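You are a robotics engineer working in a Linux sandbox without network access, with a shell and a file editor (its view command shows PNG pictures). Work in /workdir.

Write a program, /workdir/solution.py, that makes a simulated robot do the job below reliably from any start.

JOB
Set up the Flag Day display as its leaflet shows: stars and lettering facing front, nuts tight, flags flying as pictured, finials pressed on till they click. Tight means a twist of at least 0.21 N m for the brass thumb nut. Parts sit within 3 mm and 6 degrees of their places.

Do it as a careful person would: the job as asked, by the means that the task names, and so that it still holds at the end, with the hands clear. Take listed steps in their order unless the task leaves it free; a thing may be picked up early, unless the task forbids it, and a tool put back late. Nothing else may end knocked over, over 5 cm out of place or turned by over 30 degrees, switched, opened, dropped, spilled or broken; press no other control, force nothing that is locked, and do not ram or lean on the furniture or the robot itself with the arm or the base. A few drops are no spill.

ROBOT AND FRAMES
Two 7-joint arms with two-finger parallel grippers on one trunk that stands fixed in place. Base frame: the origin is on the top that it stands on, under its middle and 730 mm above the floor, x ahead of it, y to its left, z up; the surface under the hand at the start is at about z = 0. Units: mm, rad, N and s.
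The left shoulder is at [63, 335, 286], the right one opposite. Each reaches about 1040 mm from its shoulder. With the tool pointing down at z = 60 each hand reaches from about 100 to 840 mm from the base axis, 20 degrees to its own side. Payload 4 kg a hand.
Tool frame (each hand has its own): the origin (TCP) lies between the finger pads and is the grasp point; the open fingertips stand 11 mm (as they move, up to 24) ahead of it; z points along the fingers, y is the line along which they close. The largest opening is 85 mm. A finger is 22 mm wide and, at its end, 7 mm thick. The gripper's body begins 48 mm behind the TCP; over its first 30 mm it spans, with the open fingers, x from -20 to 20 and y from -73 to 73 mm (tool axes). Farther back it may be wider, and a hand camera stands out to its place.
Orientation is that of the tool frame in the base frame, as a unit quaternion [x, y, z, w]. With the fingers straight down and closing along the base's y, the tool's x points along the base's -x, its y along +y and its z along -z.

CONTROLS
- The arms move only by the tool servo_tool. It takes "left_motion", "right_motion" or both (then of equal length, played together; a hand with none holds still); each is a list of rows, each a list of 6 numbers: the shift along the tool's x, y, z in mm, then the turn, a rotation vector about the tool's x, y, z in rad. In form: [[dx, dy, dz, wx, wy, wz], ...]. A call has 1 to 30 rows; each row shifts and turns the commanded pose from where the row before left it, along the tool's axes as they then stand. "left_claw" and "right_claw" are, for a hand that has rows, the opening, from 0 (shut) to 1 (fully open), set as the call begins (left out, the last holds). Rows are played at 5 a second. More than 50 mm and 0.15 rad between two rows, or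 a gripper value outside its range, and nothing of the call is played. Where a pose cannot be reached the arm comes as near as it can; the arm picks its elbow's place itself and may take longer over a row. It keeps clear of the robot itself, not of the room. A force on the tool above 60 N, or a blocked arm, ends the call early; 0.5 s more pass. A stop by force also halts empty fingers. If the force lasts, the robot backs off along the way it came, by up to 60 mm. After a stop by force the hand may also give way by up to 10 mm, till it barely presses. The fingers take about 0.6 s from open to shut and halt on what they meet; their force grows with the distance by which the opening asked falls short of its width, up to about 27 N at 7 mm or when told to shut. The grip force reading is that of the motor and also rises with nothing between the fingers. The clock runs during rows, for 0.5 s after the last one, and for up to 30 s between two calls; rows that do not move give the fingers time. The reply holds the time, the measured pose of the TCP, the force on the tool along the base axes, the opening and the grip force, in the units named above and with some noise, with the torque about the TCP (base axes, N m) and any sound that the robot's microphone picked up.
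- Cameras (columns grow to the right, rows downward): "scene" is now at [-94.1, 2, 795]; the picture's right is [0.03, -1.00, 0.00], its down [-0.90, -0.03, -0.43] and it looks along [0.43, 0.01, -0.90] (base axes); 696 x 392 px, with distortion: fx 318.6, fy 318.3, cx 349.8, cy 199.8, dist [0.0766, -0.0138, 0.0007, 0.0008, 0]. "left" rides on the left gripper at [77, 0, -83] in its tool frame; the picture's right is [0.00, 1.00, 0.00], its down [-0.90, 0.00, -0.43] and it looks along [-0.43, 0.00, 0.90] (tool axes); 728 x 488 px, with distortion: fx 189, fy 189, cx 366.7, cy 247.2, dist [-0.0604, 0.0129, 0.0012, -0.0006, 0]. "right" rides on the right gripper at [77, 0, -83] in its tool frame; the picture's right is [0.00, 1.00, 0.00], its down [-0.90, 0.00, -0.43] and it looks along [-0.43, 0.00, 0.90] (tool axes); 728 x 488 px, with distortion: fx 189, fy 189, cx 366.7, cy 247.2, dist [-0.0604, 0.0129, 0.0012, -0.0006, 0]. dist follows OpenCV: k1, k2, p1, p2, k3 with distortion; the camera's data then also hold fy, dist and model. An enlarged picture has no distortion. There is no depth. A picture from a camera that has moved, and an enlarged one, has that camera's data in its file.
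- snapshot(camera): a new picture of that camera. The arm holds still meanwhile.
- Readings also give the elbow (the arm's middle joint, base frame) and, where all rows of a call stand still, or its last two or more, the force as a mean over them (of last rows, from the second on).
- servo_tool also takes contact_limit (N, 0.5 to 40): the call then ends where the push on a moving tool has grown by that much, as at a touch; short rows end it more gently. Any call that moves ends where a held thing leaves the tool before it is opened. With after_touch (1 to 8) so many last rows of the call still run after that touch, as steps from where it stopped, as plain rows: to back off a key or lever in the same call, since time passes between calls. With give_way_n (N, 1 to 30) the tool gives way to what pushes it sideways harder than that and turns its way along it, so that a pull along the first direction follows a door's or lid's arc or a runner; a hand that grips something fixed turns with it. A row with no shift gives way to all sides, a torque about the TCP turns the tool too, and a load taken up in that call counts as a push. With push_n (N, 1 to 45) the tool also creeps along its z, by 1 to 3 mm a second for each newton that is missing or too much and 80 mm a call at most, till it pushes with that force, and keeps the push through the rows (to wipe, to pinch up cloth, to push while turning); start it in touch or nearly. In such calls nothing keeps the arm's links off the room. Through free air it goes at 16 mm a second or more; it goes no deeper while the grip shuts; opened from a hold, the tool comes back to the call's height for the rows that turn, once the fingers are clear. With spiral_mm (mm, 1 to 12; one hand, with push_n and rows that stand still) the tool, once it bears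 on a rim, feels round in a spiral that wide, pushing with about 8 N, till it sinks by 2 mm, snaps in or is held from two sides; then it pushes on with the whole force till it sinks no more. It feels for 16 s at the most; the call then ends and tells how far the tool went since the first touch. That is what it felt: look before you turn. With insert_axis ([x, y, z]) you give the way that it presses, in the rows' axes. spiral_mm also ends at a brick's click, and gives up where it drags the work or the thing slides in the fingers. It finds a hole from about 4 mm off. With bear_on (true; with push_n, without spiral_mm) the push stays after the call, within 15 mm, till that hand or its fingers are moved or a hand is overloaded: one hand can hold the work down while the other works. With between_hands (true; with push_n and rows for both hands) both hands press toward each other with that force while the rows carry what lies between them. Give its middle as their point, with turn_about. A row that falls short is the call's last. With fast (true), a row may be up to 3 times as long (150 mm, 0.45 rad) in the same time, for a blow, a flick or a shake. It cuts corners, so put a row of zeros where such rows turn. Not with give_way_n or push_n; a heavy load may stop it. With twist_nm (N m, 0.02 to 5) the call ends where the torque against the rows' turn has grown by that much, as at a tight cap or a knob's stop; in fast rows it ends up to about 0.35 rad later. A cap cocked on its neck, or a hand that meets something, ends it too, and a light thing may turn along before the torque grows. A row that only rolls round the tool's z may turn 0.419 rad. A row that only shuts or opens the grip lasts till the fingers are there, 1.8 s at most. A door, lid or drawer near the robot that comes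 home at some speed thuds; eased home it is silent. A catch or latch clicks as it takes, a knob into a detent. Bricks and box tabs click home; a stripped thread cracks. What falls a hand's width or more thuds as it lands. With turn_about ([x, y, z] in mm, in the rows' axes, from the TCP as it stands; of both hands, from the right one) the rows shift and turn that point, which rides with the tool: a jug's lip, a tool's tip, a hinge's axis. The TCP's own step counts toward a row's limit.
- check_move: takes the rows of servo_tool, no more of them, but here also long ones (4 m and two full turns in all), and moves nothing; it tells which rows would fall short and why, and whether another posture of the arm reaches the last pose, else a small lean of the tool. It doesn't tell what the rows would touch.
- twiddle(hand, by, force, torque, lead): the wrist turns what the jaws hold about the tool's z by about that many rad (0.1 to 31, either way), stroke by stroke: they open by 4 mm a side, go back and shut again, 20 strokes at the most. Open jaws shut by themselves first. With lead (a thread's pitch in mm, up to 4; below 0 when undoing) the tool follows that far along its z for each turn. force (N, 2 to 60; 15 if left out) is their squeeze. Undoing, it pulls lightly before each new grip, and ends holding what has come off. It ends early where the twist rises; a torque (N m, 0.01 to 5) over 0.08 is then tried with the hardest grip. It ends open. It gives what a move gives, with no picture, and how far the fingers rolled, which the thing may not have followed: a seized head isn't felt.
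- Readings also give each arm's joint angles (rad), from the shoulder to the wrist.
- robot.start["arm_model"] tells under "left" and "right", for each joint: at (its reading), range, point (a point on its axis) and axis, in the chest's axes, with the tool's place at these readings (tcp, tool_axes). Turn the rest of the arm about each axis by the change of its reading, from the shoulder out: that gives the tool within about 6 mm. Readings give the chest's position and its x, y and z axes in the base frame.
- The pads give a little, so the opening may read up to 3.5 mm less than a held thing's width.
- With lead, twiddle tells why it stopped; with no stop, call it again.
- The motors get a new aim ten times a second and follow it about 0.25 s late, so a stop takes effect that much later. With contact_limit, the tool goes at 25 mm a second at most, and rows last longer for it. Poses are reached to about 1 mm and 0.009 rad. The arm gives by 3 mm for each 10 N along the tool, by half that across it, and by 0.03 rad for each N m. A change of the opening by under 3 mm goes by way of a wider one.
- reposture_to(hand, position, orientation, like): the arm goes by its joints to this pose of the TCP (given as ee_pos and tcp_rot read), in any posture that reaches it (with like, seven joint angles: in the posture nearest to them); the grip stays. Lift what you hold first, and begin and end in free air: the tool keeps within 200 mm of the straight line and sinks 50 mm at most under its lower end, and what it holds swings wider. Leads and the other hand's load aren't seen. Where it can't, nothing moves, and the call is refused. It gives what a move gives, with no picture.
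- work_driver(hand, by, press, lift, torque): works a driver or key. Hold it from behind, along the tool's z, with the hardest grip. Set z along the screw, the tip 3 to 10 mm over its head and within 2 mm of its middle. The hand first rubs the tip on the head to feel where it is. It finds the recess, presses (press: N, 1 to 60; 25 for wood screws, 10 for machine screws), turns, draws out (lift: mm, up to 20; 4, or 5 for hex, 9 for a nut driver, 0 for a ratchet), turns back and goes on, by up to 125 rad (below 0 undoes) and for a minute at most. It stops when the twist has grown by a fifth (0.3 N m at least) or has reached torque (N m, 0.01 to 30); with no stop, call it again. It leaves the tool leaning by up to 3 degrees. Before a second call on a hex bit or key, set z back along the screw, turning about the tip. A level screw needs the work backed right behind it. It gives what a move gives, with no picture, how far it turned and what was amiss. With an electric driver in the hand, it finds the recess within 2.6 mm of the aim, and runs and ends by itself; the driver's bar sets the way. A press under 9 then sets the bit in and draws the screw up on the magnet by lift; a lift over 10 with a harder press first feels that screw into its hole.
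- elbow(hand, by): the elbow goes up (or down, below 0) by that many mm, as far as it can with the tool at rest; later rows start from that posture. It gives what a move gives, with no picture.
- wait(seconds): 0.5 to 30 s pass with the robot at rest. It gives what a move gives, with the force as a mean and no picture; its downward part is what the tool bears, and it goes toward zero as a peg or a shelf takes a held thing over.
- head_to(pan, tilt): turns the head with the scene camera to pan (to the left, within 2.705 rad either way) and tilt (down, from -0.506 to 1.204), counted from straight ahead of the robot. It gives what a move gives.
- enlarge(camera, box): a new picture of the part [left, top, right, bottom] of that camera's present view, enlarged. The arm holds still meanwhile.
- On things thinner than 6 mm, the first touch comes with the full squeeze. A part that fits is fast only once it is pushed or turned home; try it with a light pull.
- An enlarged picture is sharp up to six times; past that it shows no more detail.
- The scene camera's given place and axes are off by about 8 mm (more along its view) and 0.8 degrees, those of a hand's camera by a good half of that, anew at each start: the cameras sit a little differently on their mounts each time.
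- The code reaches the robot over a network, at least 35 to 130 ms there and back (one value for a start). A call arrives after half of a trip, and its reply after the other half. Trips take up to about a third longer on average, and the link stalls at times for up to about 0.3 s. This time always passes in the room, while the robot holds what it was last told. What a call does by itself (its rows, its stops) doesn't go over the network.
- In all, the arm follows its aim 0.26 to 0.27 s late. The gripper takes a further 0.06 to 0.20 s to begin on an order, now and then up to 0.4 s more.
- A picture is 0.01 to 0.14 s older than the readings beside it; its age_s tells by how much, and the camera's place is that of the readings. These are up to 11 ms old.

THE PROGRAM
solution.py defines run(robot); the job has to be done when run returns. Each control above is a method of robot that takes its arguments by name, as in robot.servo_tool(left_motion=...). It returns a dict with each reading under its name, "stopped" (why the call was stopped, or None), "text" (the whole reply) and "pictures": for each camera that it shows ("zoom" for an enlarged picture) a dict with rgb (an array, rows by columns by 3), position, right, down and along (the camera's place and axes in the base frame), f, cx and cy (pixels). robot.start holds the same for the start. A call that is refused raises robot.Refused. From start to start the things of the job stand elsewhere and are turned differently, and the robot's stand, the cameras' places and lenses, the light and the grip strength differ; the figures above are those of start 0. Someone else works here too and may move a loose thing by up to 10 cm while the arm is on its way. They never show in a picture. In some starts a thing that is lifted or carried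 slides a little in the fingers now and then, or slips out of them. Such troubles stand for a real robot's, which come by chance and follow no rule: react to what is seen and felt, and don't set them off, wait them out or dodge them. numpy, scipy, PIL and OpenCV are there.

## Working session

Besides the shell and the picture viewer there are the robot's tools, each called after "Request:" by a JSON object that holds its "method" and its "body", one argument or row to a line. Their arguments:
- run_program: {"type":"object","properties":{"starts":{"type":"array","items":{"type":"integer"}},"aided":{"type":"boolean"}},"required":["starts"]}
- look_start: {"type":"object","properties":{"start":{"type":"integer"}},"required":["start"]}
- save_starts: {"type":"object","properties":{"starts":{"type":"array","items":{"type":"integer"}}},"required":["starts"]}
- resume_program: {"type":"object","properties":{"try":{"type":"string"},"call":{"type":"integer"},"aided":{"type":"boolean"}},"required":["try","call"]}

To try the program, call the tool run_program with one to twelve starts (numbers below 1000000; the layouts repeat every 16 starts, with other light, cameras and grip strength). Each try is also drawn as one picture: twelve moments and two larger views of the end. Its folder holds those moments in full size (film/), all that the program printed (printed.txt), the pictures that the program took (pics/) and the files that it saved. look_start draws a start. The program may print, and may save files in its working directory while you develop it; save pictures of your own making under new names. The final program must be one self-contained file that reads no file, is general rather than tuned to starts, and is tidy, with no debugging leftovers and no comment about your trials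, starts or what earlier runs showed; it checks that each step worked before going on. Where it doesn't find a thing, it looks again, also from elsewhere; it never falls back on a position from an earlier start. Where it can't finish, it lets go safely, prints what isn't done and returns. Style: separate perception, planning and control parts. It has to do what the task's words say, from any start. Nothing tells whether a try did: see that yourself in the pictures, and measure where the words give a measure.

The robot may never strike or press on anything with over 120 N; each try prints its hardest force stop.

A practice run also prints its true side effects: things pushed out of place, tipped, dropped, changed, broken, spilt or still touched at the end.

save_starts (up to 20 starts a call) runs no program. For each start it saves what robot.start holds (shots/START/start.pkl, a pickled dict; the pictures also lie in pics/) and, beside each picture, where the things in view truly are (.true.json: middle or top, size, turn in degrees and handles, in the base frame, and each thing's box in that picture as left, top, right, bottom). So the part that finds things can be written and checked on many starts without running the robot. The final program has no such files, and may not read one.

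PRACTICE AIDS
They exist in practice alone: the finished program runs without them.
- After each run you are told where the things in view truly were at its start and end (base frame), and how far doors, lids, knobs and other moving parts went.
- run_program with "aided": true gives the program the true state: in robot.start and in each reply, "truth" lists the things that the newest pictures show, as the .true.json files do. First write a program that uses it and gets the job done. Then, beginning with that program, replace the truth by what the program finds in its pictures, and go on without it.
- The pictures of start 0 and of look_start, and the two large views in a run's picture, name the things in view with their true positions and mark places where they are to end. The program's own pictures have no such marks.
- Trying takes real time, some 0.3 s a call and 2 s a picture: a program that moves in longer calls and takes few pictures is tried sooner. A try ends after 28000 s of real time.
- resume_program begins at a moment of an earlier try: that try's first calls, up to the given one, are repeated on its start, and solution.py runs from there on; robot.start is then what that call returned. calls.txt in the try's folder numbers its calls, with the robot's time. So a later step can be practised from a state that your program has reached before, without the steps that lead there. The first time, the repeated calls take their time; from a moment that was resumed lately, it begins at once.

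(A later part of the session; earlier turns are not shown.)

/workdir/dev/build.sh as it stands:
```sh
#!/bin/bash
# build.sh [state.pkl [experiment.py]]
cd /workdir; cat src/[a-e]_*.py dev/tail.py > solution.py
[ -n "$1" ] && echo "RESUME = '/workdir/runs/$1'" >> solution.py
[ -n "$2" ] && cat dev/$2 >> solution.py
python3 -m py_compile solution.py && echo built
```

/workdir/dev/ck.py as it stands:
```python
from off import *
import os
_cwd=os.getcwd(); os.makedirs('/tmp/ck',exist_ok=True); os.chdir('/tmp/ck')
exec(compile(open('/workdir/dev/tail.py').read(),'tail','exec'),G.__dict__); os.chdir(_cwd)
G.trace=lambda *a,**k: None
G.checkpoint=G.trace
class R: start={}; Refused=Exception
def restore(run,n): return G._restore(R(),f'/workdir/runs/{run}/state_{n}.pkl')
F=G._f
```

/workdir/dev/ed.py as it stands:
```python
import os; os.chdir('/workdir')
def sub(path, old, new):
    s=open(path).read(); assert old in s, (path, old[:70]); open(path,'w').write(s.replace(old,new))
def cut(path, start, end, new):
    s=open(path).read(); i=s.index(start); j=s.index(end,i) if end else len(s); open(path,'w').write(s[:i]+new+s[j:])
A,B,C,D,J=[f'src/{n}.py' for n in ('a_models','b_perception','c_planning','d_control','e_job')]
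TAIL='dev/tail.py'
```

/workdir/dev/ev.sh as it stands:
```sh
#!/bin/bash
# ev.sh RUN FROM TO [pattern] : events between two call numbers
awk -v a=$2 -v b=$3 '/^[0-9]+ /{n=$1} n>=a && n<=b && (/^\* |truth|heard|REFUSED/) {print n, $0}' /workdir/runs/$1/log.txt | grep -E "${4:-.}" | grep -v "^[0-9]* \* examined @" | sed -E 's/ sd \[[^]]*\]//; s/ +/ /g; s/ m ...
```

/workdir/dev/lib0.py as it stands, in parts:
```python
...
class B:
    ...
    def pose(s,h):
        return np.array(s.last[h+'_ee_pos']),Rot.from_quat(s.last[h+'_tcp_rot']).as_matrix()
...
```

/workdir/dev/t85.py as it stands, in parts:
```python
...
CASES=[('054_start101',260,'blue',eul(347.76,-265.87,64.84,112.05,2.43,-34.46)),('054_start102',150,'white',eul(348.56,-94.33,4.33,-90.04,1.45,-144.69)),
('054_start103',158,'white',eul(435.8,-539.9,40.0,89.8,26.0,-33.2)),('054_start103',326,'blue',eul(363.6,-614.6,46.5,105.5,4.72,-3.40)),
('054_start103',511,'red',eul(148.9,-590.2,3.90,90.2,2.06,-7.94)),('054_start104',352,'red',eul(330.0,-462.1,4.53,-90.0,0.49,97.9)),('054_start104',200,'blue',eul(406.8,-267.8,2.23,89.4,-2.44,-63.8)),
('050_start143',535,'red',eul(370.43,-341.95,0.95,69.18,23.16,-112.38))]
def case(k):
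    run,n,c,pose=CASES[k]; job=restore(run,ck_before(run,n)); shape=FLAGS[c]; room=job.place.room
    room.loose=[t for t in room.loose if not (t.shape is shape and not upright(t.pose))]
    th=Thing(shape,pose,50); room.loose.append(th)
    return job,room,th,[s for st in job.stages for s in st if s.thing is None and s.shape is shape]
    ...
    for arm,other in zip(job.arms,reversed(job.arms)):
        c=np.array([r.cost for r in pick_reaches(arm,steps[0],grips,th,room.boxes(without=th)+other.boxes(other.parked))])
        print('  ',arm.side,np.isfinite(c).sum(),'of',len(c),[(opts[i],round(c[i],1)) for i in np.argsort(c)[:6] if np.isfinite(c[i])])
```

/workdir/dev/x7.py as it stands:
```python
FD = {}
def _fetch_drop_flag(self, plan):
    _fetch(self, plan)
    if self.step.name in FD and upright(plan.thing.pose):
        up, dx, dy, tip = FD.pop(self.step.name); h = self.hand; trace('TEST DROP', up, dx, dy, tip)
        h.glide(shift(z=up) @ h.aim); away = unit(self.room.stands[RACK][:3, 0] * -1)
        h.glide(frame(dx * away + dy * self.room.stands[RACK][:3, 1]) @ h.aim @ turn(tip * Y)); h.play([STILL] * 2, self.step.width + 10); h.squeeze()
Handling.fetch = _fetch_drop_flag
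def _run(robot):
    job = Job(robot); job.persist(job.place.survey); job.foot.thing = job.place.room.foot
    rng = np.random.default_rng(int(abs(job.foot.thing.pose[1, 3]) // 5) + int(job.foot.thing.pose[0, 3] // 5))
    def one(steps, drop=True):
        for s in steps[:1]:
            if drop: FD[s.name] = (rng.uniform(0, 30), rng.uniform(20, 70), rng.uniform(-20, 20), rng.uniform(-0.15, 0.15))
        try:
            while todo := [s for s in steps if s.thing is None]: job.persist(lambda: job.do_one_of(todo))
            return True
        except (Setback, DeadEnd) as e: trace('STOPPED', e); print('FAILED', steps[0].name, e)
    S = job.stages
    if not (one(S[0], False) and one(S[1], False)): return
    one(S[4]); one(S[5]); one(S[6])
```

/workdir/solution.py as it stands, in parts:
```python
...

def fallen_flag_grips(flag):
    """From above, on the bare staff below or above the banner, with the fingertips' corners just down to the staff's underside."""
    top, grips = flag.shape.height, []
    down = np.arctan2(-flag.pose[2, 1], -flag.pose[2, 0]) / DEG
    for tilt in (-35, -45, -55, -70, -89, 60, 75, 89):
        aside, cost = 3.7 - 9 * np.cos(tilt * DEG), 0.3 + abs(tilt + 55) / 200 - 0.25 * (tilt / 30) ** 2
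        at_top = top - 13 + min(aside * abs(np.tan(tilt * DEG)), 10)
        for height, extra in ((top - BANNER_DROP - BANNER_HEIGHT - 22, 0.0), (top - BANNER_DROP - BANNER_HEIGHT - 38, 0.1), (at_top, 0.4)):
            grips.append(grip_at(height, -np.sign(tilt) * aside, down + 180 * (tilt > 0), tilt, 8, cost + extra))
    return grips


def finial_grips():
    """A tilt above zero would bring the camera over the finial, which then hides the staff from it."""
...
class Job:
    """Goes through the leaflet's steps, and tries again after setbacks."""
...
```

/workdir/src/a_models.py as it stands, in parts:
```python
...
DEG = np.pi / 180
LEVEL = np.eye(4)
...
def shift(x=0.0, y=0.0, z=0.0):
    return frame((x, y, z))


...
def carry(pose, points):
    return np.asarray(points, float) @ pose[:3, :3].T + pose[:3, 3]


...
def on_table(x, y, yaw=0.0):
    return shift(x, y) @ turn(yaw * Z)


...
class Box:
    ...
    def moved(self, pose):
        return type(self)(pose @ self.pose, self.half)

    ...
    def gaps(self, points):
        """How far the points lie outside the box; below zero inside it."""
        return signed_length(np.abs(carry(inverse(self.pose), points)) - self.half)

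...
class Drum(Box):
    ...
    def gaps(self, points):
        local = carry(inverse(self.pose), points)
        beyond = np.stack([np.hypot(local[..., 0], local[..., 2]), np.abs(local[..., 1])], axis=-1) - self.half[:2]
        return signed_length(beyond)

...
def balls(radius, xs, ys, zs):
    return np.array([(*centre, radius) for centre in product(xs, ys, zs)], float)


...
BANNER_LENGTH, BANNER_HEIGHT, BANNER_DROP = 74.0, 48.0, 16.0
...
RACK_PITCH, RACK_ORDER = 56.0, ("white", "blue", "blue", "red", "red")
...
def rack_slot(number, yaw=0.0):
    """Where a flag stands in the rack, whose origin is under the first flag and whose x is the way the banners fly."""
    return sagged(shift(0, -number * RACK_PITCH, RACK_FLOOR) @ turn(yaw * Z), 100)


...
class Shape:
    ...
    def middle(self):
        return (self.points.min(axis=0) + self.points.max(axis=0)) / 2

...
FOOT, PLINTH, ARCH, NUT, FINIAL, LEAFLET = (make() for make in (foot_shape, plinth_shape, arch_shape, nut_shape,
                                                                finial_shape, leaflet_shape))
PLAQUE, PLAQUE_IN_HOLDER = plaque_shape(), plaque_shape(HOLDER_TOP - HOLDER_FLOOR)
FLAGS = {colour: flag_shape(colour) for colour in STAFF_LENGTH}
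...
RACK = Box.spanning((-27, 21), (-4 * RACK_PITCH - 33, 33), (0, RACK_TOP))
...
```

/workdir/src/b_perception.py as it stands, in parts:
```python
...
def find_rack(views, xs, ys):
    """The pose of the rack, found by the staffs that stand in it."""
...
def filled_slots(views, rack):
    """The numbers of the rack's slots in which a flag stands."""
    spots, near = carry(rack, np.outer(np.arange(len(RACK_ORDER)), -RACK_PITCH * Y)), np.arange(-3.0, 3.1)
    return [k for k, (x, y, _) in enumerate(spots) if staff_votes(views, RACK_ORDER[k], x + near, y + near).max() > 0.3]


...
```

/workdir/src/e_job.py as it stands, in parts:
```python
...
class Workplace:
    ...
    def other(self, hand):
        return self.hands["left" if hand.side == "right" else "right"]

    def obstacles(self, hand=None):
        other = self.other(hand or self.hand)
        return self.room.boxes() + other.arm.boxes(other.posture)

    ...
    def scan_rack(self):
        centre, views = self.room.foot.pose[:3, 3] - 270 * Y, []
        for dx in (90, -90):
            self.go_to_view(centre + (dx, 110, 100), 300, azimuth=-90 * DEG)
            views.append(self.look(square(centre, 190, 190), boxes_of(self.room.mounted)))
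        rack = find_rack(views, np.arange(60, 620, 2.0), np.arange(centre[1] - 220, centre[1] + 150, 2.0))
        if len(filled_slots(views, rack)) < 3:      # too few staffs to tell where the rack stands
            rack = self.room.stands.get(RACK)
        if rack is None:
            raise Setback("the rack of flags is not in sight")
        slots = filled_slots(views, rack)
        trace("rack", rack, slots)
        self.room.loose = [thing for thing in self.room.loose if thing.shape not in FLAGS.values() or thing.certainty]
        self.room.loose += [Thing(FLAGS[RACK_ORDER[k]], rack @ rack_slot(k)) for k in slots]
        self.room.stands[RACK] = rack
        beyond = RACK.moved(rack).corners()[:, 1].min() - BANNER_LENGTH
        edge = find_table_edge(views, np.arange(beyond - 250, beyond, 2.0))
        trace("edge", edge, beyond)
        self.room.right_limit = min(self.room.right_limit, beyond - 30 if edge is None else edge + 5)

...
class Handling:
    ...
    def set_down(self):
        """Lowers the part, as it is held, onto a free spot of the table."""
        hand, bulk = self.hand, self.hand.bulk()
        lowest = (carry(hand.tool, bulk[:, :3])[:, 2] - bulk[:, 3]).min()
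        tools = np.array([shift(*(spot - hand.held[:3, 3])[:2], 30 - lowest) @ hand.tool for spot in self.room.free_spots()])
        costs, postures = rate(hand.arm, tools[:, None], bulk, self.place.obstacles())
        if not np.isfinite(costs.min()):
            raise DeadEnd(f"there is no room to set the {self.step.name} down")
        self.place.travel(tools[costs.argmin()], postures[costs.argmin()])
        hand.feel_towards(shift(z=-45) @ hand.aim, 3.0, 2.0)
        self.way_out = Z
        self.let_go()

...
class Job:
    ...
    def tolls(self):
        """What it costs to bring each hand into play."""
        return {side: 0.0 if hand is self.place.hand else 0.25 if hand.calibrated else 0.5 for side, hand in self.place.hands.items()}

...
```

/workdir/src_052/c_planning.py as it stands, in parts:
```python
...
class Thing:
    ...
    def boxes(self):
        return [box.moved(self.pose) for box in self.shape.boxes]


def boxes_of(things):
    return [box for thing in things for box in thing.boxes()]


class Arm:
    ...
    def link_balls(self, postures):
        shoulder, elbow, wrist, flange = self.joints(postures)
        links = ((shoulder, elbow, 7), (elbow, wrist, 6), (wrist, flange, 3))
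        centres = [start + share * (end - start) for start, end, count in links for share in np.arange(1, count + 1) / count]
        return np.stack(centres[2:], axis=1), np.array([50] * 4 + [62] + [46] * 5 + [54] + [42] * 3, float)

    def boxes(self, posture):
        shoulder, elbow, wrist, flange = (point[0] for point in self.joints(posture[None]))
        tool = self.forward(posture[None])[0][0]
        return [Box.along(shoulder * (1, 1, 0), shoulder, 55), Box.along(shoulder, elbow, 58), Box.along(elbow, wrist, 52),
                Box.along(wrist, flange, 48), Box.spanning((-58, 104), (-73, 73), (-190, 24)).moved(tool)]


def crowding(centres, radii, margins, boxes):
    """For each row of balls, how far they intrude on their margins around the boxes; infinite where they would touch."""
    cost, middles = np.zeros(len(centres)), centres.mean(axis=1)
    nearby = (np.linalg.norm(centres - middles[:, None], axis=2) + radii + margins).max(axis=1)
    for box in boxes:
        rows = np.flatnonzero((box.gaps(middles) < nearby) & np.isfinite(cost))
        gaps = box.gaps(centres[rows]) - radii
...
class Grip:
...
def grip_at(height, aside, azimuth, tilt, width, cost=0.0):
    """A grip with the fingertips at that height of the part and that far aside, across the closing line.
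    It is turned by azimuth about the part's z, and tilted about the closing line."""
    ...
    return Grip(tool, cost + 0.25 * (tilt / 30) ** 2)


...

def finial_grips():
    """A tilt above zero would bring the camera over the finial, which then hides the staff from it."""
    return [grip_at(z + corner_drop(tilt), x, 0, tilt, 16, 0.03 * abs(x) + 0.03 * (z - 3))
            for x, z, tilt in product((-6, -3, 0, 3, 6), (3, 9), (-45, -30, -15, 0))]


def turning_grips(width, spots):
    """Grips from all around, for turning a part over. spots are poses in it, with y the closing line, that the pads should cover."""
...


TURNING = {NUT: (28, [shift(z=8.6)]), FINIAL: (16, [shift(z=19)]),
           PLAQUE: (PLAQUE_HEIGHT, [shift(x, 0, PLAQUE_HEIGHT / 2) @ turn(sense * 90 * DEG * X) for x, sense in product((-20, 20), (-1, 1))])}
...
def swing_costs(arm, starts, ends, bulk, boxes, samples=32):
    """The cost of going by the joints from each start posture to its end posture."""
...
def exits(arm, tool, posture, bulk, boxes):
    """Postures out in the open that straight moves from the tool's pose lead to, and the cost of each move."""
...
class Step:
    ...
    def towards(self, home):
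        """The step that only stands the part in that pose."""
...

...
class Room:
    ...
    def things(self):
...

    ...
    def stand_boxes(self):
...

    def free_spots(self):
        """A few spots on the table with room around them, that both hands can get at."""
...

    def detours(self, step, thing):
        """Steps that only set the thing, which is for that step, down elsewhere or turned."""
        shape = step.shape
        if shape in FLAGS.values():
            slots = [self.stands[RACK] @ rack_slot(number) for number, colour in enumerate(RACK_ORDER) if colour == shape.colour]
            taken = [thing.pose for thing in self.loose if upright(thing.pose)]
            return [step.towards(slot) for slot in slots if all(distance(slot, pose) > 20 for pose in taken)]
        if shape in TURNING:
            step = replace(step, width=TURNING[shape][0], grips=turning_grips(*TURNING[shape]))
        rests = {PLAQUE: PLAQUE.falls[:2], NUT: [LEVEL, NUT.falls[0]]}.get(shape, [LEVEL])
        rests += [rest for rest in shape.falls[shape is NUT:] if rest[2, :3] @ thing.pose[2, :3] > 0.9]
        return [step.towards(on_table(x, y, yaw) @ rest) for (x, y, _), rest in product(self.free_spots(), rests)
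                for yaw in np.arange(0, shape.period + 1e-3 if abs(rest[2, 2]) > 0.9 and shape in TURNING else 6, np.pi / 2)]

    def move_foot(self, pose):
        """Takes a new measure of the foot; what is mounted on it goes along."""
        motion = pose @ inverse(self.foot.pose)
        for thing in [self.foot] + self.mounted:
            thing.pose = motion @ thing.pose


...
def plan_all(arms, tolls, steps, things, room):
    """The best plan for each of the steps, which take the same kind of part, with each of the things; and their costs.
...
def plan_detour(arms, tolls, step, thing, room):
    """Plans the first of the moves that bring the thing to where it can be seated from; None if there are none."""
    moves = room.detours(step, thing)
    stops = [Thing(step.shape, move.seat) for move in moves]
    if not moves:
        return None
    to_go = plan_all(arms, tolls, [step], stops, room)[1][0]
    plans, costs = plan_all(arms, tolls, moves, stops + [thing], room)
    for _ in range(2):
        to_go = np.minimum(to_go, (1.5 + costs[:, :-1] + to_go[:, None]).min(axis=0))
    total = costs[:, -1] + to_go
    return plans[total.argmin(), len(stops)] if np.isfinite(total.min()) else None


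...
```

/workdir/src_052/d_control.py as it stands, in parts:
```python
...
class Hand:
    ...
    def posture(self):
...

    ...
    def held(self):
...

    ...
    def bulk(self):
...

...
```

```bash
cd /workdir/dev; (timeout 280 python3 dry.py 6 1 > /tmp/dry_old.txt 2>&1 &) ; sleep 3; python3 - <<'E'
from ed import *
s=open(C).read(); i=s.index('def fallen_flag_grips'); j=s.index('def finial_grips')
s=s[:i]+'''def fallen_flag_grips(flag):
    """From above, on the bare staff, with the fingertips' corners just down to its underside; best near its middle."""
    top, grips = flag.shape.height, []
    down, highest = np.arctan2(-flag.pose[2, 1], -flag.pose[2, 0]) / DEG, top - BANNER_DROP - BANNER_HEIGHT - 22
    for tilt in (-35, -45, -55, -70, -89, -115, -130, -145, 60, 75, 89, 105, 120):
        aside = 3.7 - 9 * abs(np.cos(tilt * DEG))
        heights = list(np.linspace(10, highest, 5)) + [top - 13 + min(aside * abs(np.tan(tilt * DEG)), 10)] * (abs(tilt) < 90)
        grips += [Grip(grip_at(height, -np.sign(tilt) * aside, down + 180 * (tilt > 0), tilt, 8).tool,
                       0.3 + abs(tilt + 55) / 300 + abs(height - highest) / 100) for height in heights]
    return grips


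'''+s[j:]
i=s.index('    def detours(self'); j=s.index('    def move_foot')
s=s[:i]+'''    def flag_homes(self, flag):
        """Poses in the rack, or just over the table with the same side up, in which a fallen flag keeps clear of all else."""
        def clear(pose, boxes):
            return min(box.gaps(carry(pose, flag.shape.balls[:, :3])).min() for box in boxes) > 20

        others, yaws = boxes_of(thing for thing in self.things() if thing is not flag), np.arange(8) * 45 * DEG
        rest = shift(z=5) @ max(flag.shape.falls, key=lambda fall: fall[2, :3] @ flag.pose[2, :3])
        stood = [self.stands[RACK] @ rack_slot(*place) for place in product(range(len(RACK_ORDER)), yaws)]
        laid = [on_table(x, y, yaw) @ rest for (x, y, _), yaw in product(self.free_spots(), yaws)]
        return [pose for pose in stood if clear(pose, others)] + [pose for pose in laid if clear(pose, others + self.stand_boxes())]

    def detours(self, step, thing):
        """Steps that only set the thing, which is for that step, down elsewhere or turned."""
        shape = step.shape
        if shape in FLAGS.values():
            return [step.towards(home) for home in self.flag_homes(thing)]
        if shape in TURNING:
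            step = replace(step, width=TURNING[shape][0], grips=turning_grips(*TURNING[shape]))
        rests = {PLAQUE: PLAQUE.falls[:2], NUT: [LEVEL, NUT.falls[0]]}.get(shape, [LEVEL])
        rests += [rest for rest in shape.falls[shape is NUT:] if rest[2, :3] @ thing.pose[2, :3] > 0.9]
        return [step.towards(on_table(x, y, yaw) @ rest) for (x, y, _), rest in product(self.free_spots(), rests)
                for yaw in np.arange(0, shape.period + 1e-3 if abs(rest[2, 2]) > 0.9 and shape in TURNING else 6, np.pi / 2)]

'''+s[j:]
open(C,'w').write(s)
sub(C,'''    plans, costs = plan_all(arms, tolls, moves, stops + [thing], room)
    for _ in range(2):
        to_go = np.minimum(to_go, (1.5 + costs[:, :-1] + to_go[:, None]).min(axis=0))
    total = costs[:, -1] + to_go
    return plans[total.argmin(), len(stops)] if np.isfinite(total.min()) else None''','''    plans, costs = plan_all(arms, tolls, moves, [thing], room)
    if plans and (costs[:, 0] + to_go).min() > 3.5:
        between = plan_all(arms, tolls, moves, stops, room)[1]
        for _ in range(2):
            to_go = np.minimum(to_go, (1.5 + between + to_go[:, None]).min(axis=0))
    total = costs[:, 0] + to_go
    return plans[total.argmin(), 0] if np.isfinite(total.min()) else None''')
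sub(C,'''.moved(tool)]


def crowding''','''.moved(tool)]

    @cached_property
    def parked_boxes(self):
        """The room that the parked arm takes, with the distance that the robot keeps between its arms."""
        return [Box(box.pose, box.half + 20) for box in self.boxes(self.parked)]


def crowding''')
for p in (C,J):
    s=open(p).read(); print(s.count('other.boxes(other.parked)')); open(p,'w').write(s.replace('other.boxes(other.parked)','other.parked_boxes'))
sub(J,'''        rack = find_rack(views, np.arange(60, 620, 2.0), np.arange(centre[1] - 220, centre[1] + 150, 2.0))
        if len(filled_slots(views, rack)) < 3:      # too few staffs to tell where the rack stands
            rack = self.room.stands.get(RACK)
''','''        found = find_rack(views, np.arange(60, 620, 2.0), np.arange(centre[1] - 220, centre[1] + 150, 2.0))
        rack = self.room.stands.get(RACK)
        if len(filled_slots(views, found)) > max(2, 0 if rack is None else len(filled_slots(views, rack))):
            rack = found
''')
sub(J,'''        tools = np.array([shift(*(spot - hand.held[:3, 3])[:2], 30 - lowest) @ hand.tool for spot in self.room.free_spots()])
''','''        centred = shift(*-carry(hand.held, self.shape.middle)[:2], 30 - lowest) @ hand.tool
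        tools = np.array([on_table(x, y, yaw) @ centred for (x, y, _), yaw in product(self.room.free_spots(), np.arange(8) * 45 * DEG)])
''')
E
sed -i 's/other.boxes(other.parked)/other.parked_boxes/' dry.py t85.py
cat > t87.py <<'E'
from t85 import *
for k in range(len(CASES)):
    job,room,th,steps=case(k); t=time.time()
    plans,c=plan_all(job.arms,job.tolls(),steps,[th],room); d=None
    if not np.isfinite(c).any(): d=plan_detour(job.arms,job.tolls(),steps[0],th,room)
    print(k,c.ravel().round(1),d and (F(d.step.seat),d.arm.side,F(d.grip.tool),F(d.cost)),round(time.time()-t,1),flush=True)
E
timeout 400 python3 t87.py; cat /tmp/dry_old.txt
```

```text
2
1
0 [inf] ('<282.50 170.00 9.00 | 90.00 0.00 -90.00>', 'right', '<-1.00 21.87 -2.18 | -0.00 -60.00 92.62>', '1.81') 26.6
1 [inf] ('<320.00 340.00 9.00 | -90.00 0.00 180.00>', 'right', '<-0.53 -20.80 31.43 | 180.00 89.00 -91.45>', '1.47') 6.4
2 [inf] ('<272.22 49.50 9.00 | 90.00 0.00 45.00>', 'right', '<-9.72 19.93 20.71 | 0.00 65.00 -64.00>', '1.30') 6.0
3 [inf inf] ('<370.00 -82.50 9.00 | 90.00 0.00 180.00>', 'right', '<-1.77 20.67 -5.65 | 0.00 50.00 -85.10>', '1.70') 6.7
4 [inf] ('<208.98 -635.59 10.06 | 0.00 2.00 98.50>', 'right', '<-0.80 22.14 56.80 | 180.00 -75.00 -87.94>', '1.39') 17.3
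5 [inf] ('<361.11 267.18 9.00 | -90.00 0.00 -135.00>', 'right', '<-0.19 -22.17 13.21 | -0.00 65.00 89.51>', '1.88') 16.9
6 [inf inf] ('<230.00 282.50 9.00 | 90.00 0.00 0.00>', 'right', '<0.89 20.79 44.93 | 180.00 89.00 87.56>', '3.36') 21.8
7 [inf inf] ('<428.82 -217.09 10.06 | 0.00 2.00 -24.50>', 'left', '<-9.26 20.24 72.33 | -180.00 70.00 114.59>', '0.52') 17.6
6 p:0.3 a@L:0.8 rn@L:0.1 ln:0.3 p:1.2/30 [180]wf:0.1 [90]lbf:0.2 [-90]rbf@L:0.5 [32]rrf@L:0.6/21 [148]lrf:1.8/21 frrf:0.6 flbf:0.6/30 frbf:0.2v fwf:0.0 flrf@L:1.1/30 29s
1 p:0.4 a:0.1 ln:0.2 rn:0.1 p:1.1/30 [180]wf:0.1 [90]rbf:0.6/21 [180]lbf:0.1v [-60]rrf:0.6 [118]lrf:0.5/21 flrf:0.4/30 frrf:0.1 flbf:0.1 frbf:0.1 fwf:0.1 32s
```

```bash
cd /workdir/dev; python3 - <<'E'
s=open('x7.py').read()
s=s.replace("def _run(robot):\n","_real_run = _run\ndef _run(robot):\n    if 'truth' not in robot.start: return _real_run(robot)\n    Job.SETBACKS = 4\n")
s=s.replace("if self.step.name in FD and","if FD and self.shape in FLAGS.values() and").replace("FD.pop(self.step.name)","FD.popitem()[1]")
s=s.replace("    one(S[4]); one(S[5]); one(S[6])","    k = rng.integers(2); one(S[4], k == 0) and one(S[5], k == 1) and one(S[6])")
open('x7.py','w').write(s)
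E
./build.sh; cat x7.py >> ../solution.py; (nice timeout 1500 python3 dry.py 0 1 2 3 4 5 6 7 8 9 10 11 12 13 14 15 > /tmp/dry_new.txt 2>&1 &)
```

```text
built
```

Request:
{"method": "run_program", "body": {
  "starts": [101,102,103,104],
  "aided": true
}}

```text
start 101: the program ran to its end; ended at 1333 s after 497 calls; force stops 0; side effects: fan flag5 is still touched; fan flag5 does not stay where it was left; picture: runs/055_start101/film.png
truly, at the start (base frame, mm): cast iron foot middle [354.0, -58.0, 27.0], turned -99.0 degrees; red plinth middle [314.0, 149.0, 6.0], turned -2.0 degrees; starred arch middle [371.0, 261.0, 32.0], turned -19.0 degrees; red-staffed tin flag middle [261.0, -322.0, 84.0], turned -92.0 degrees; blue-staffed tin flag middle [373.0, -326.0, 91.0], turned -92.0 degrees; white-staffed tin flag middle [485.0, -329.0, 99.0], turned -92.0 degrees; blue-staffed tin flag middle [429.0, -327.0, 91.0], turned -92.0 degrees; red-staffed tin flag middle [317.0, -324.0, 84.0], turned -92.0 degrees; flag day plaque middle [482.0, -24.0, 26.0], turned -71.0 degrees; gilt finial middle [160.0, -27.0, 17.0], turned -171.0 degrees; gilt finial middle [195.0, 27.0, 17.0], turned 168.0 degrees; gilt finial middle [207.0, -30.0, 17.0], turned -178.0 degrees; gilt finial middle [192.0, -90.0, 17.0], turned -164.0 degrees; gilt finial middle [326.0, -221.0, 17.0], turned 180.0 degrees; brass thumb nut middle [475.0, 108.0, 7.0], turned -176.0 degrees; brass thumb nut middle [468.0, -156.0, 7.0], turned 35.0 degrees
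truly, at the end (base frame, mm): cast iron foot middle [354.0, -58.0, 27.0], turned -99.0 degrees; red plinth middle [366.0, -60.0, 24.0], turned 81.0 degrees; starred arch middle [366.0, -61.0, 62.0], turned -100.0 degrees; red-staffed tin flag middle [367.0, 44.0, 81.0], turned 81.0 degrees; blue-staffed tin flag middle [377.0, 18.0, 122.0], turned 84.0 degrees; white-staffed tin flag middle [372.0, -101.0, 153.0], turned -102.0 degrees; blue-staffed tin flag middle [353.0, -139.0, 122.0], turned -98.0 degrees; red-staffed tin flag middle [273.0, 134.0, 71.0], turned -57.0 degrees; flag day plaque middle [482.0, -24.0, 26.0], turned -71.0 degrees; gilt finial middle [160.0, -27.0, 17.0], turned -171.0 degrees; gilt finial middle [195.0, 27.0, 17.0], turned 168.0 degrees; gilt finial middle [207.0, -30.0, 17.0], turned -178.0 degrees; gilt finial middle [192.0, -90.0, 17.0], turned -164.0 degrees; gilt finial middle [326.0, -221.0, 17.0], turned 180.0 degrees; brass thumb nut middle [475.0, 108.0, 7.0], turned -176.0 degrees; brass thumb nut middle [468.0, -156.0, 7.0], turned 35.0 degrees
FAILED right red flag the right red flag does not go in

start 102: the program ran to its end; ended at 756 s after 312 calls; force stops 0; side effects: none; picture: runs/055_start102/film.png
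truly, at the start (base frame, mm): cast iron foot middle [244.0, 21.0, 27.0], turned -87.0 degrees; red plinth middle [278.0, 251.0, 6.0], turned 9.0 degrees; starred arch middle [323.0, 366.0, 32.0], turned -176.0 degrees; red-staffed tin flag middle [146.0, -273.0, 84.0], turned -77.0 degrees; blue-staffed tin flag middle [255.0, -247.0, 91.0], turned -77.0 degrees; white-staffed tin flag middle [365.0, -222.0, 99.0], turned -77.0 degrees; blue-staffed tin flag middle [310.0, -234.0, 91.0], turned -77.0 degrees; red-staffed tin flag middle [201.0, -260.0, 84.0], turned -77.0 degrees; flag day plaque middle [410.0, 62.0, 26.0], turned -95.0 degrees; gilt finial middle [115.0, 218.0, 17.0], turned -176.0 degrees; gilt finial middle [71.0, 38.0, 17.0], turned 95.0 degrees; gilt finial middle [145.0, 53.0, 17.0], turned -178.0 degrees; gilt finial middle [143.0, 7.0, 17.0], turned 89.0 degrees; gilt finial middle [150.0, -74.0, 17.0], turned -179.0 degrees; brass thumb nut middle [377.0, 156.0, 7.0], turned 169.0 degrees; brass thumb nut middle [351.0, 40.0, 7.0], turned -176.0 degrees
truly, at the end (base frame, mm): cast iron foot middle [244.0, 21.0, 27.0], turned -87.0 degrees; red plinth middle [256.0, 21.0, 24.0], turned 93.0 degrees; starred arch middle [255.0, 22.0, 62.0], turned -87.0 degrees; red-staffed tin flag middle [229.0, 123.0, 81.0], turned 107.0 degrees; blue-staffed tin flag middle [254.0, 101.0, 122.0], turned 90.0 degrees; white-staffed tin flag middle [275.0, -16.0, 153.0], turned -84.0 degrees; blue-staffed tin flag middle [266.0, -57.0, 122.0], turned -74.0 degrees; red-staffed tin flag middle [256.0, -113.0, 32.0], turned -165.0 degrees; flag day plaque middle [410.0, 62.0, 26.0], turned -95.0 degrees; gilt finial middle [115.0, 218.0, 17.0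], turned -176.0 degrees; gilt finial middle [71.0, 38.0, 17.0], turned 95.0 degrees; gilt finial middle [145.0, 53.0, 17.0], turned -178.0 degrees; gilt finial middle [143.0, 7.0, 17.0], turned 89.0 degrees; gilt finial middle [150.0, -74.0, 17.0], turned -179.0 degrees; brass thumb nut middle [377.0, 156.0, 7.0], turned 169.0 degrees; brass thumb nut middle [351.0, 40.0, 7.0], turned -176.0 degrees
FAILED right red flag no clear route for the right arm

start 103: the program ran to its end; ended at 920 s after 374 calls; force stops 0; side effects: none; picture: runs/055_start103/film.png
truly, at the start (base frame, mm): cast iron foot middle [343.0, -369.0, 27.0], turned -100.0 degrees; red plinth middle [327.0, -101.0, 6.0], turned -2.0 degrees; starred arch middle [186.0, 33.0, 32.0], turned 12.0 degrees; red-staffed tin flag middle [215.0, -668.0, 84.0], turned -82.0 degrees; blue-staffed tin flag middle [325.0, -652.0, 91.0], turned -82.0 degrees; white-staffed tin flag middle [436.0, -636.0, 99.0], turned -82.0 degrees; blue-staffed tin flag middle [381.0, -644.0, 91.0], turned -82.0 degrees; red-staffed tin flag middle [270.0, -660.0, 84.0], turned -82.0 degrees; flag day plaque middle [473.0, -314.0, 26.0], turned -94.0 degrees; gilt finial middle [287.0, -208.0, 17.0], turned -154.0 degrees; gilt finial middle [350.0, -166.0, 17.0], turned -172.0 degrees; gilt finial middle [238.0, -348.0, 17.0], turned -162.0 degrees; gilt finial middle [197.0, -385.0, 17.0], turned -9.0 degrees; gilt finial middle [243.0, -482.0, 17.0], turned 168.0 degrees; brass thumb nut middle [480.0, -196.0, 7.0], turned -58.0 degrees; brass thumb nut middle [458.0, -469.0, 7.0], turned -178.0 degrees
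truly, at the end (base frame, mm): cast iron foot middle [343.0, -369.0, 27.0], turned -100.0 degrees; red plinth middle [355.0, -371.0, 24.0], turned 80.0 degrees; starred arch middle [355.0, -372.0, 62.0], turned -99.0 degrees; red-staffed tin flag middle [356.0, -268.0, 81.0], turned 82.0 degrees; blue-staffed tin flag middle [342.0, -450.0, 122.0], turned -99.0 degrees; white-staffed tin flag middle [360.0, -412.0, 153.0], turned -104.0 degrees; blue-staffed tin flag middle [365.0, -293.0, 122.0], turned 87.0 degrees; red-staffed tin flag middle [323.0, -471.0, 81.0], turned -99.0 degrees; flag day plaque middle [473.0, -314.0, 26.0], turned -94.0 degrees; gilt finial middle [287.0, -208.0, 17.0], turned -154.0 degrees; gilt finial middle [350.0, -166.0, 17.0], turned -172.0 degrees; gilt finial middle [238.0, -348.0, 17.0], turned -162.0 degrees; gilt finial middle [197.0, -385.0, 17.0], turned -9.0 degrees; gilt finial middle [243.0, -482.0, 17.0], turned 168.0 degrees; brass thumb nut middle [480.0, -196.0, 7.0], turned -58.0 degrees; brass thumb nut middle [458.0, -469.0, 7.0], turned -178.0 degrees

start 104: the program ran to its end; ended at 1077 s after 401 calls; force stops 0; side effects: none; picture: runs/055_start104/film.png
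truly, at the start (base frame, mm): cast iron foot middle [338.0, -44.0, 27.0], turned -92.0 degrees; red plinth middle [247.0, 170.0, 6.0], turned 178.0 degrees; starred arch middle [563.0, 229.0, 32.0], turned -151.0 degrees; red-staffed tin flag middle [197.0, -326.0, 84.0], turned -74.0 degrees; blue-staffed tin flag middle [304.0, -296.0, 91.0], turned -74.0 degrees; white-staffed tin flag middle [412.0, -265.0, 99.0], turned -74.0 degrees; blue-staffed tin flag middle [358.0, -280.0, 91.0], turned -74.0 degrees; red-staffed tin flag middle [251.0, -311.0, 84.0], turned -74.0 degrees; flag day plaque middle [463.0, -27.0, 26.0], turned -66.0 degrees; gilt finial middle [181.0, -6.0, 17.0], turned 161.0 degrees; gilt finial middle [203.0, 37.0, 17.0], turned -173.0 degrees; gilt finial middle [246.0, 35.0, 17.0], turned 164.0 degrees; gilt finial middle [204.0, -76.0, 17.0], turned 12.0 degrees; gilt finial middle [250.0, -157.0, 17.0], turned 155.0 degrees; brass thumb nut middle [449.0, 109.0, 7.0], turned -173.0 degrees; brass thumb nut middle [489.0, -136.0, 7.0], turned 165.0 degrees
truly, at the end (base frame, mm): cast iron foot middle [338.0, -44.0, 27.0], turned -92.0 degrees; red plinth middle [350.0, -44.0, 24.0], turned -92.0 degrees; starred arch middle [349.0, -44.0, 62.0], turned -92.0 degrees; red-staffed tin flag middle [334.0, 59.0, 81.0], turned 96.0 degrees; blue-staffed tin flag middle [353.0, 35.0, 122.0], turned 87.0 degrees; white-staffed tin flag middle [364.0, -84.0, 153.0], turned -89.0 degrees; blue-staffed tin flag middle [351.0, -123.0, 122.0], turned -83.0 degrees; red-staffed tin flag middle [327.0, -146.0, 81.0], turned -96.0 degrees; flag day plaque middle [463.0, -27.0, 26.0], turned -66.0 degrees; gilt finial middle [181.0, -6.0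, 17.0], turned 161.0 degrees; gilt finial middle [203.0, 37.0, 17.0], turned -173.0 degrees; gilt finial middle [246.0, 35.0, 17.0], turned 164.0 degrees; gilt finial middle [204.0, -76.0, 17.0], turned 12.0 degrees; gilt finial middle [250.0, -157.0, 17.0], turned 155.0 degrees; brass thumb nut middle [449.0, 109.0, 7.0], turned -173.0 degrees; brass thumb nut middle [489.0, -136.0, 7.0], turned 165.0 degrees
```

```bash
cd /workdir/dev; for s in 101 102 103 104; do echo == $s; W=140 ./ev.sh 055_start$s 100 900 '\* (TEST|SETBACK|setback|STOPPED|not put|MISP|plan .*[0-9]\.[0-9]+ <.* (9.00|10.06) \|)' | sed 's/ v \[.*//' | head -22; done; cat /tmp/dry_new.txt
```

```text
== 101
105 * setback while seating: the white flag slipped out of the fingers
105 * SETBACK the white flag slipped out of the fingers
225 * TEST DROP 15.0 43.2 -16.1 -0.07
232 * setback while seating: the right red flag slipped out of the fingers
232 * SETBACK the right red flag slipped out of the fingers
270 * plan right red flag right 1.06 <-1.57 -22.1 53.7 | 0.00 65.0 85.9> <270.0 225.0 9.00 | -90.0 0.00 180.0>
281 * SETBACK the right arm did not get across: stopped (right hand): the held thing left the tool; the commanded pose is now the measured o
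295 * plan right red flag left 1.62 <5.55 21.4 70.3 | -180.0 -75.0 -104.5> <424.5 -290.2 10.0 | 0.00 2.00 -1.50>
303 * SETBACK the left arm was stopped: stopped in row 3 (left hand): the held thing left the tool; the commanded pose is now the measured o
317 * plan right red flag left 0.82 <-0.38 22.2 72.3 | 180.0 70.0 90.9> <313.5 -289.8 10.0 | -0.00 2.00 43.5>
358 * SETBACK the right red flag does not go in
393 * not put back: the right red flag does not go in
414 * plan right red flag left 0.84 <11.1 19.2 72.3 | 180.0 70.0 60.0> <315.9 -290.9 10.0 | 0.00 2.00 88.5>
456 * SETBACK the right red flag does not go in
489 * not put back: the right red flag does not go in
497 * STOPPED the right red flag does not go in
== 102
123 * TEST DROP 17.2 45.9 -19.7 0.02
130 * setback while seating: the right blue flag slipped out of the fingers
130 * SETBACK the right blue flag slipped out of the fingers
169 * plan right blue flag left 0.61 <-1.41 -22.1 68.7 | 0.00 65.0 86.3> <430.0 167.5 9.00 | -90.0 0.00 0.00>
214 * TEST DROP 29.0 39.9 -19.3 -0.08
221 * setback while seating: the right red flag slipped out of the fingers
221 * SETBACK the right red flag slipped out of the fingers
244 * setback while seating: the left red flag cannot be seated as it is held
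244 * setback while seating: the left red flag cannot be seated as it is held
251 * setback while seating: the left red flag cannot be seated as it is held
251 * setback while seating: the left red flag cannot be seated as it is held
251 * SETBACK the left red flag cannot be seated
309 * setback while seating: the right red flag slipped out of the fingers
309 * SETBACK the right red flag slipped out of the fingers
312 * SETBACK no clear route for the right arm
312 * SETBACK no clear route for the right arm
312 * SETBACK no clear route for the right arm
312 * STOPPED no clear route for the right arm
== 103
105 * setback while seating: the white flag slipped out of the fingers
105 * SETBACK the white flag slipped out of the fingers
159 * plan white flag right 0.98 <-0.86 20.7 57.3 | 0.00 50.0 -87.6> <222.2 49.5 9.00 | 90.0 0.00 45.0>
164 * SETBACK the fingers met something on their way to the part for the white flag
187 * plan white flag right 0.85 <-1.29 20.7 57.3 | 0.00 50.0 -86.4> <222.2 49.5 9.00 | 90.0 0.00 45.0>
280 * TEST DROP 18.0 39.2 -8.23 0.01
286 * setback while seating: the right red flag slipped out of the fingers
286 * SETBACK the right red flag slipped out of the fingers
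325 * plan left red flag right 1.22 <-1.47 -20.7 64.4 | -180.0 -89.0 85.9> <207.9 -628.6 10.0 | 0.00 2.00 -81.5>
== 104
111 * setback while seating: the right arm was stopped: stopped in row 6 (right hand): the held thing left the tool; the commanded pose is n
111 * SETBACK the right arm was stopped: stopped in row 6 (right hand): the held thing left the tool; the commanded pose is now the measured
170 * TEST DROP 4.59 53.2 7.37 0.13
177 * setback while seating: the right blue flag slipped out of the fingers
177 * SETBACK the right blue flag slipped out of the fingers
249 * TEST DROP 22.5 66.3 17.8 0.11
256 * setback while seating: the left red flag slipped out of the fingers
256 * SETBACK the left red flag slipped out of the fingers
308 * plan right red flag right 1.21 <-9.60 18.3 7.85 | 0.00 50.0 -62.4> <175.0 230.0 9.00 | 90.0 0.00 90.0>
325 * SETBACK the right arm fell short of its goal
341 * plan right red flag right 0.44 <-0.75 21.4 77.9 | 180.0 55.0 92.0> <290.7 -260.7 10.0 | 0.00 2.00 15.5>
349 * SETBACK the right arm was stopped: stopped in row 8 (right hand): the held thing left the tool; the commanded pose is now the measured
362 * plan right red flag right 0.47 <0.93 21.3 77.9 | 180.0 55.0 87.5> <295.7 -256.7 10.0 | 0.00 2.00 -119.5>
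0 p:0.4 a:0.1NOROUTE ln:0.1 rn:0.1 p:1.1/30 [180]wf:0.1 [-90]rbf:0.7 [90]lbf:0.2 [-90]rrf:0.9 [118]lrf:0.8/21v flrf:0.4/30 frrf:0.2 flbf:0.0 frbf:0.1 fwf:0.1 34s
1 p:0.5 a:0.1 ln:0.2 rn:0.1 p:1.1/30 [180]wf:0.1 [90]rbf:0.6/21 [180]lbf:0.1v [-60]rrf:0.6 [-32]lrf:0.7/21v flrf:0.5/30 frrf:0.1 flbf:0.1 frbf:0.1 fwf:0.1 35s
2 p:0.4 a:0.2 ln:0.1 rn:0.2 p:1.0/30 [180]wf:0.1 [90]rbf:0.8 [180]lbf:0.1v [30]rrf:1.1 [118]lrf:0.7/21 flrf:0.5/30 frrf:0.4 flbf:0.0 frbf:0.1 fwf:0.1 34s
3 p:0.9 a:0.6 ln:0.1 rn:0.1 p:1.3 [180]wf:0.0 [-90]rbf:0.5 [180]lbf:0.2 [32]rrf@L:1.2/21 [90]lrf@L:0.8 flrf@L:0.6 fwf@L:1.1 frrf:1.1/30v flbf:0.3 frbf:0.4 29s
4 p:0.4 a:0.0 ln:0.1 rn:0.1 p:1.1/30 [180]wf:0.1 [-90]rbf:0.6 [180]lbf:0.1 [118]lrf:0.4/21 [-90]rrf@L:0.7 frrf@L:0.0 flbf@L:0.1 frbf@L:0.0 fwf@L:0.1 flrf:0.5 32s
5 p:0.4 a:0.1 ln:0.1 rn:0.1 p:1.1/30 [180]wf:0.1 [90]rbf:0.8 [180]lbf:0.2 [-90]rrf:1.0 [118]lrf:0.6/21v flrf:0.7/30 frrf:0.3 flbf:0.1 frbf:0.0 fwf:0.1 33s
6 p:0.3 a@L:0.8 rn@L:0.1 ln:0.3 p:1.2 [180]wf:0.1 [90]lbf:0.3 [-90]rbf@L:0.5 [32]rrf@L:0.7/21 FAIL[['left red flag'] [array([ 137.68, -236.95])]]
7 p:0.4 a:0.2 ln:0.1 rn:0.1 p:1.1/30 [180]wf:0.1 [-90]rbf:0.3 [180]lbf:0.1 [-90]rrf:0.4 [90]lrf:0.3v frrf:0.6/30 flbf:0.3/30 frbf:0.1 fwf:0.1 flrf@L:0.7 37s
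8 p:0.4 a:0.1 ln:0.1 rn:0.1 p:1.0/30 [180]wf:0.1 [90]rbf:0.8 [180]lbf:0.2 [90]rrf:1.3 [-32]lrf:0.7/21v flrf:0.5/30 frrf:0.2 flbf:0.0 frbf:0.0 fwf:0.1 34s
9 p:0.4 a:0.1 ln:0.1 rn:0.2 p:1.0/30 [180]wf:0.1 [90]rbf:0.8 [180]lbf:0.2v [-120]rrf:0.9 [-32]lrf:0.9/21 flrf:0.6/30 frrf:0.1 flbf:0.1 frbf:0.0 fwf:0.1 31s
10 p:0.4 a:0.0 ln:0.1 rn:0.1 p:1.1/30 [180]wf:0.1 [90]rbf:0.8 [180]lbf:0.2 [-60]rrf:0.8 [-32]lrf:0.8/21 flrf:0.6/30 frrf:0.1 flbf:0.1 frbf:0.1 fwf:0.1 32s
11 p:0.4 a:0.1 ln:0.2 rn:0.1 p:1.1/30 [180]wf:0.1 [-90]rbf:0.4 [180]lbf:0.1 [90]lrf:0.5/21 [30]rrf@L:1.3 frrf@L:0.2 flbf@L:0.2 frbf@L:0.1 fwf@L:0.0 flrf:0.4 33s
12 p:0.5 a:0.1 ln:0.5 rn:0.1 p:1.1/30 [180]wf:0.1 [-90]rbf:0.7 [180]lbf:0.1v [-90]rrf:0.5 [148]lrf:0.8/21 flrf:0.6/30 frrf:0.0 flbf:0.1 frbf:0.0 fwf:0.1 33s
13 p:0.4 a:0.1 ln:0.1 rn:0.4 p:1.5 [180]wf:0.1 [-90]rbf:0.5 [180]lbf:0.1 [-60]rrf:0.9 [90]lrf:0.3v flrf:0.5/30 frrf:0.9/30 flbf:0.3/30 frbf:0.5/30 fwf:0.3/30 36s
14 p:0.4 a:0.3 ln:0.1 rn:0.5 p:1.0/30 [180]wf:0.1 [90]rbf:0.8 [180]lbf:0.2 [-90]rrf:1.1v [148]lrf:0.8/21v frrf:0.8 flbf:0.1 frbf:0.1 fwf:0.1 flrf:0.8/45 35s
15 p:0.4 a@L:0.9/25 ln@L:0.1 rn@L:0.1 p@L:1.0/30 [90]wf@L:0.3 [-90]rbf@L:0.3 [-90]lbf@L:0.2 [32]rrf@L:0.9/21 [-39]lrf@L:1.2/43 flrf@L:0.3 frrf@L:0.6/30 flbf@L:0.0 frbf@L:0.2 fwf@L:0.1 30s
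```

```bash
cd /workdir/dev; W=200 ./ev.sh 055_start102 290 320 '\* (plan|pick|staff|enter|home|stirred|down)' | sed 's/ v \[.*//'; grep -E "^(30[6-9]|31[0-2]) " ../runs/055_start102/log.txt | cut -c1-200; ls ../runs/055_start102/state_3*; cat > t88.py <<'E'
from t85 import *
job=restore('055_start102',312); P=job.place; h=P.hand; boxes=P.obstacles()
print(F(h.tool),h.posture.round(2),h.opening); b=h.bulk(); c=carry(h.tool,b[:,:3]); lc,lr=h.arm.link_balls(h.posture[None])
for x in boxes:
    g=(x.gaps(c)-b[:,3]).min(); a=(x.gaps(lc[0])-lr).min()
    if g<25 or a<25: print(F(x.pose),x.half,round(g),round(a))
outs,cost=exits(h.arm,h.tool,h.posture,b,boxes); print(cost, swing_costs(h.arm,outs,outs,b,boxes,1))
E
python3 t88.py
```

```text
295 * staff <0.00 -0.00 0.00 | -0.00 0.00 0.00> fit[sup 0.00/0.00 n 0
296 * staff <-0.00 0.00 -0.00 | -0.00 0.00 0.00> fit[sup 0.00/0.00 n 0
299 * enter [0.0, 0.0] <-0.44 0.01 31.6 | -0.03 0.16 -0.40>
300 * enter [0.62, -0.0] <0.97 0.18 30.9 | -0.03 0.16 -0.40>
302 * staff <0.00 0.00 -0.00 | -0.00 0.00 -0.00> fit[sup 0.00/0.00 n 0
303 * staff <-0.00 0.00 -0.00 | 0.00 0.00 0.00> fit[sup 0.00/0.00 n 0
306 * enter [0.0, 0.0] <-0.41 -1.06 31.1 | -0.36 0.16 -0.06>
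307 * enter [0.2, 0.73] <-0.17 -0.27 31.1 | -0.36 0.16 -0.06>
308 * enter [0.66, 1.09] <0.61 -0.20 31.1 | -0.36 0.16 -0.06>
309 * enter [0.01, 1.44] <-0.61 0.09 29.7 | -0.36 0.16 -0.06>
306 servo {lim: 3.0} 18r[-7.99 -0.0 8.27] r t744 p[238.7 -125.2 203.0] F[-1.3 -0.8 0.8] w8.0 g30  row 9 (right) TOUCH
307 servo {lim: 3.0} 17r[-6.41 -0.53 7.42] r t746 p[239.5 -125.3 202.8] F[0.5 0.2 1.6] w8.0 g29  row 6 (right) TOUCH
308 servo {lim: 3.0} 17r[-6.35 -0.08 7.41] r t748 p[239.6 -125.9 202.3] F[0.4 0.3 0.0] w8.0 g30  row 6 (right) TOUCH
309 servo {lim: 3.0} 17r[-7.07 -0.63 6.76] r t750 p[239.8 -124.0 202.1] F[0.4 -0.3 -1.1] w0.0 g24  row 7 (right hand): the held thing left the tool; the commanded pose is now the measured one heard=th
310 servo {claw: 0.15} 2r0 r t751 p[239.8 -123.9 202.2] F[-0.4 -0.2 0.2] w13.0 g0 
311 servo {lim: 10.0} 10r[27.83 -0.11 -28.73] r t754 p[242.3 -151.8 230.9] F[0.4 0.3 -0.4] w13.0 g0 
312 servo {claw: 1.0} 2r0 r t756 p[242.3 -151.8 230.7] F[-0.1 -0.7 0.4] w85.4 g0 
../runs/055_start102/state_311.pkl
../runs/055_start102/state_312.pkl
../runs/055_start102/state_39.pkl
<242.30 -151.80 230.70 | -159.84 -3.60 -65.82> [ 0.36 -0.25 -0.55  2.37  0.13  0.71 -2.14] 85.4
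<0.00 -1215.21 0.00 | 0.00 0.00 0.00> [2000.    784.79 2000.  ] 168 -5
[0.] [inf]
```

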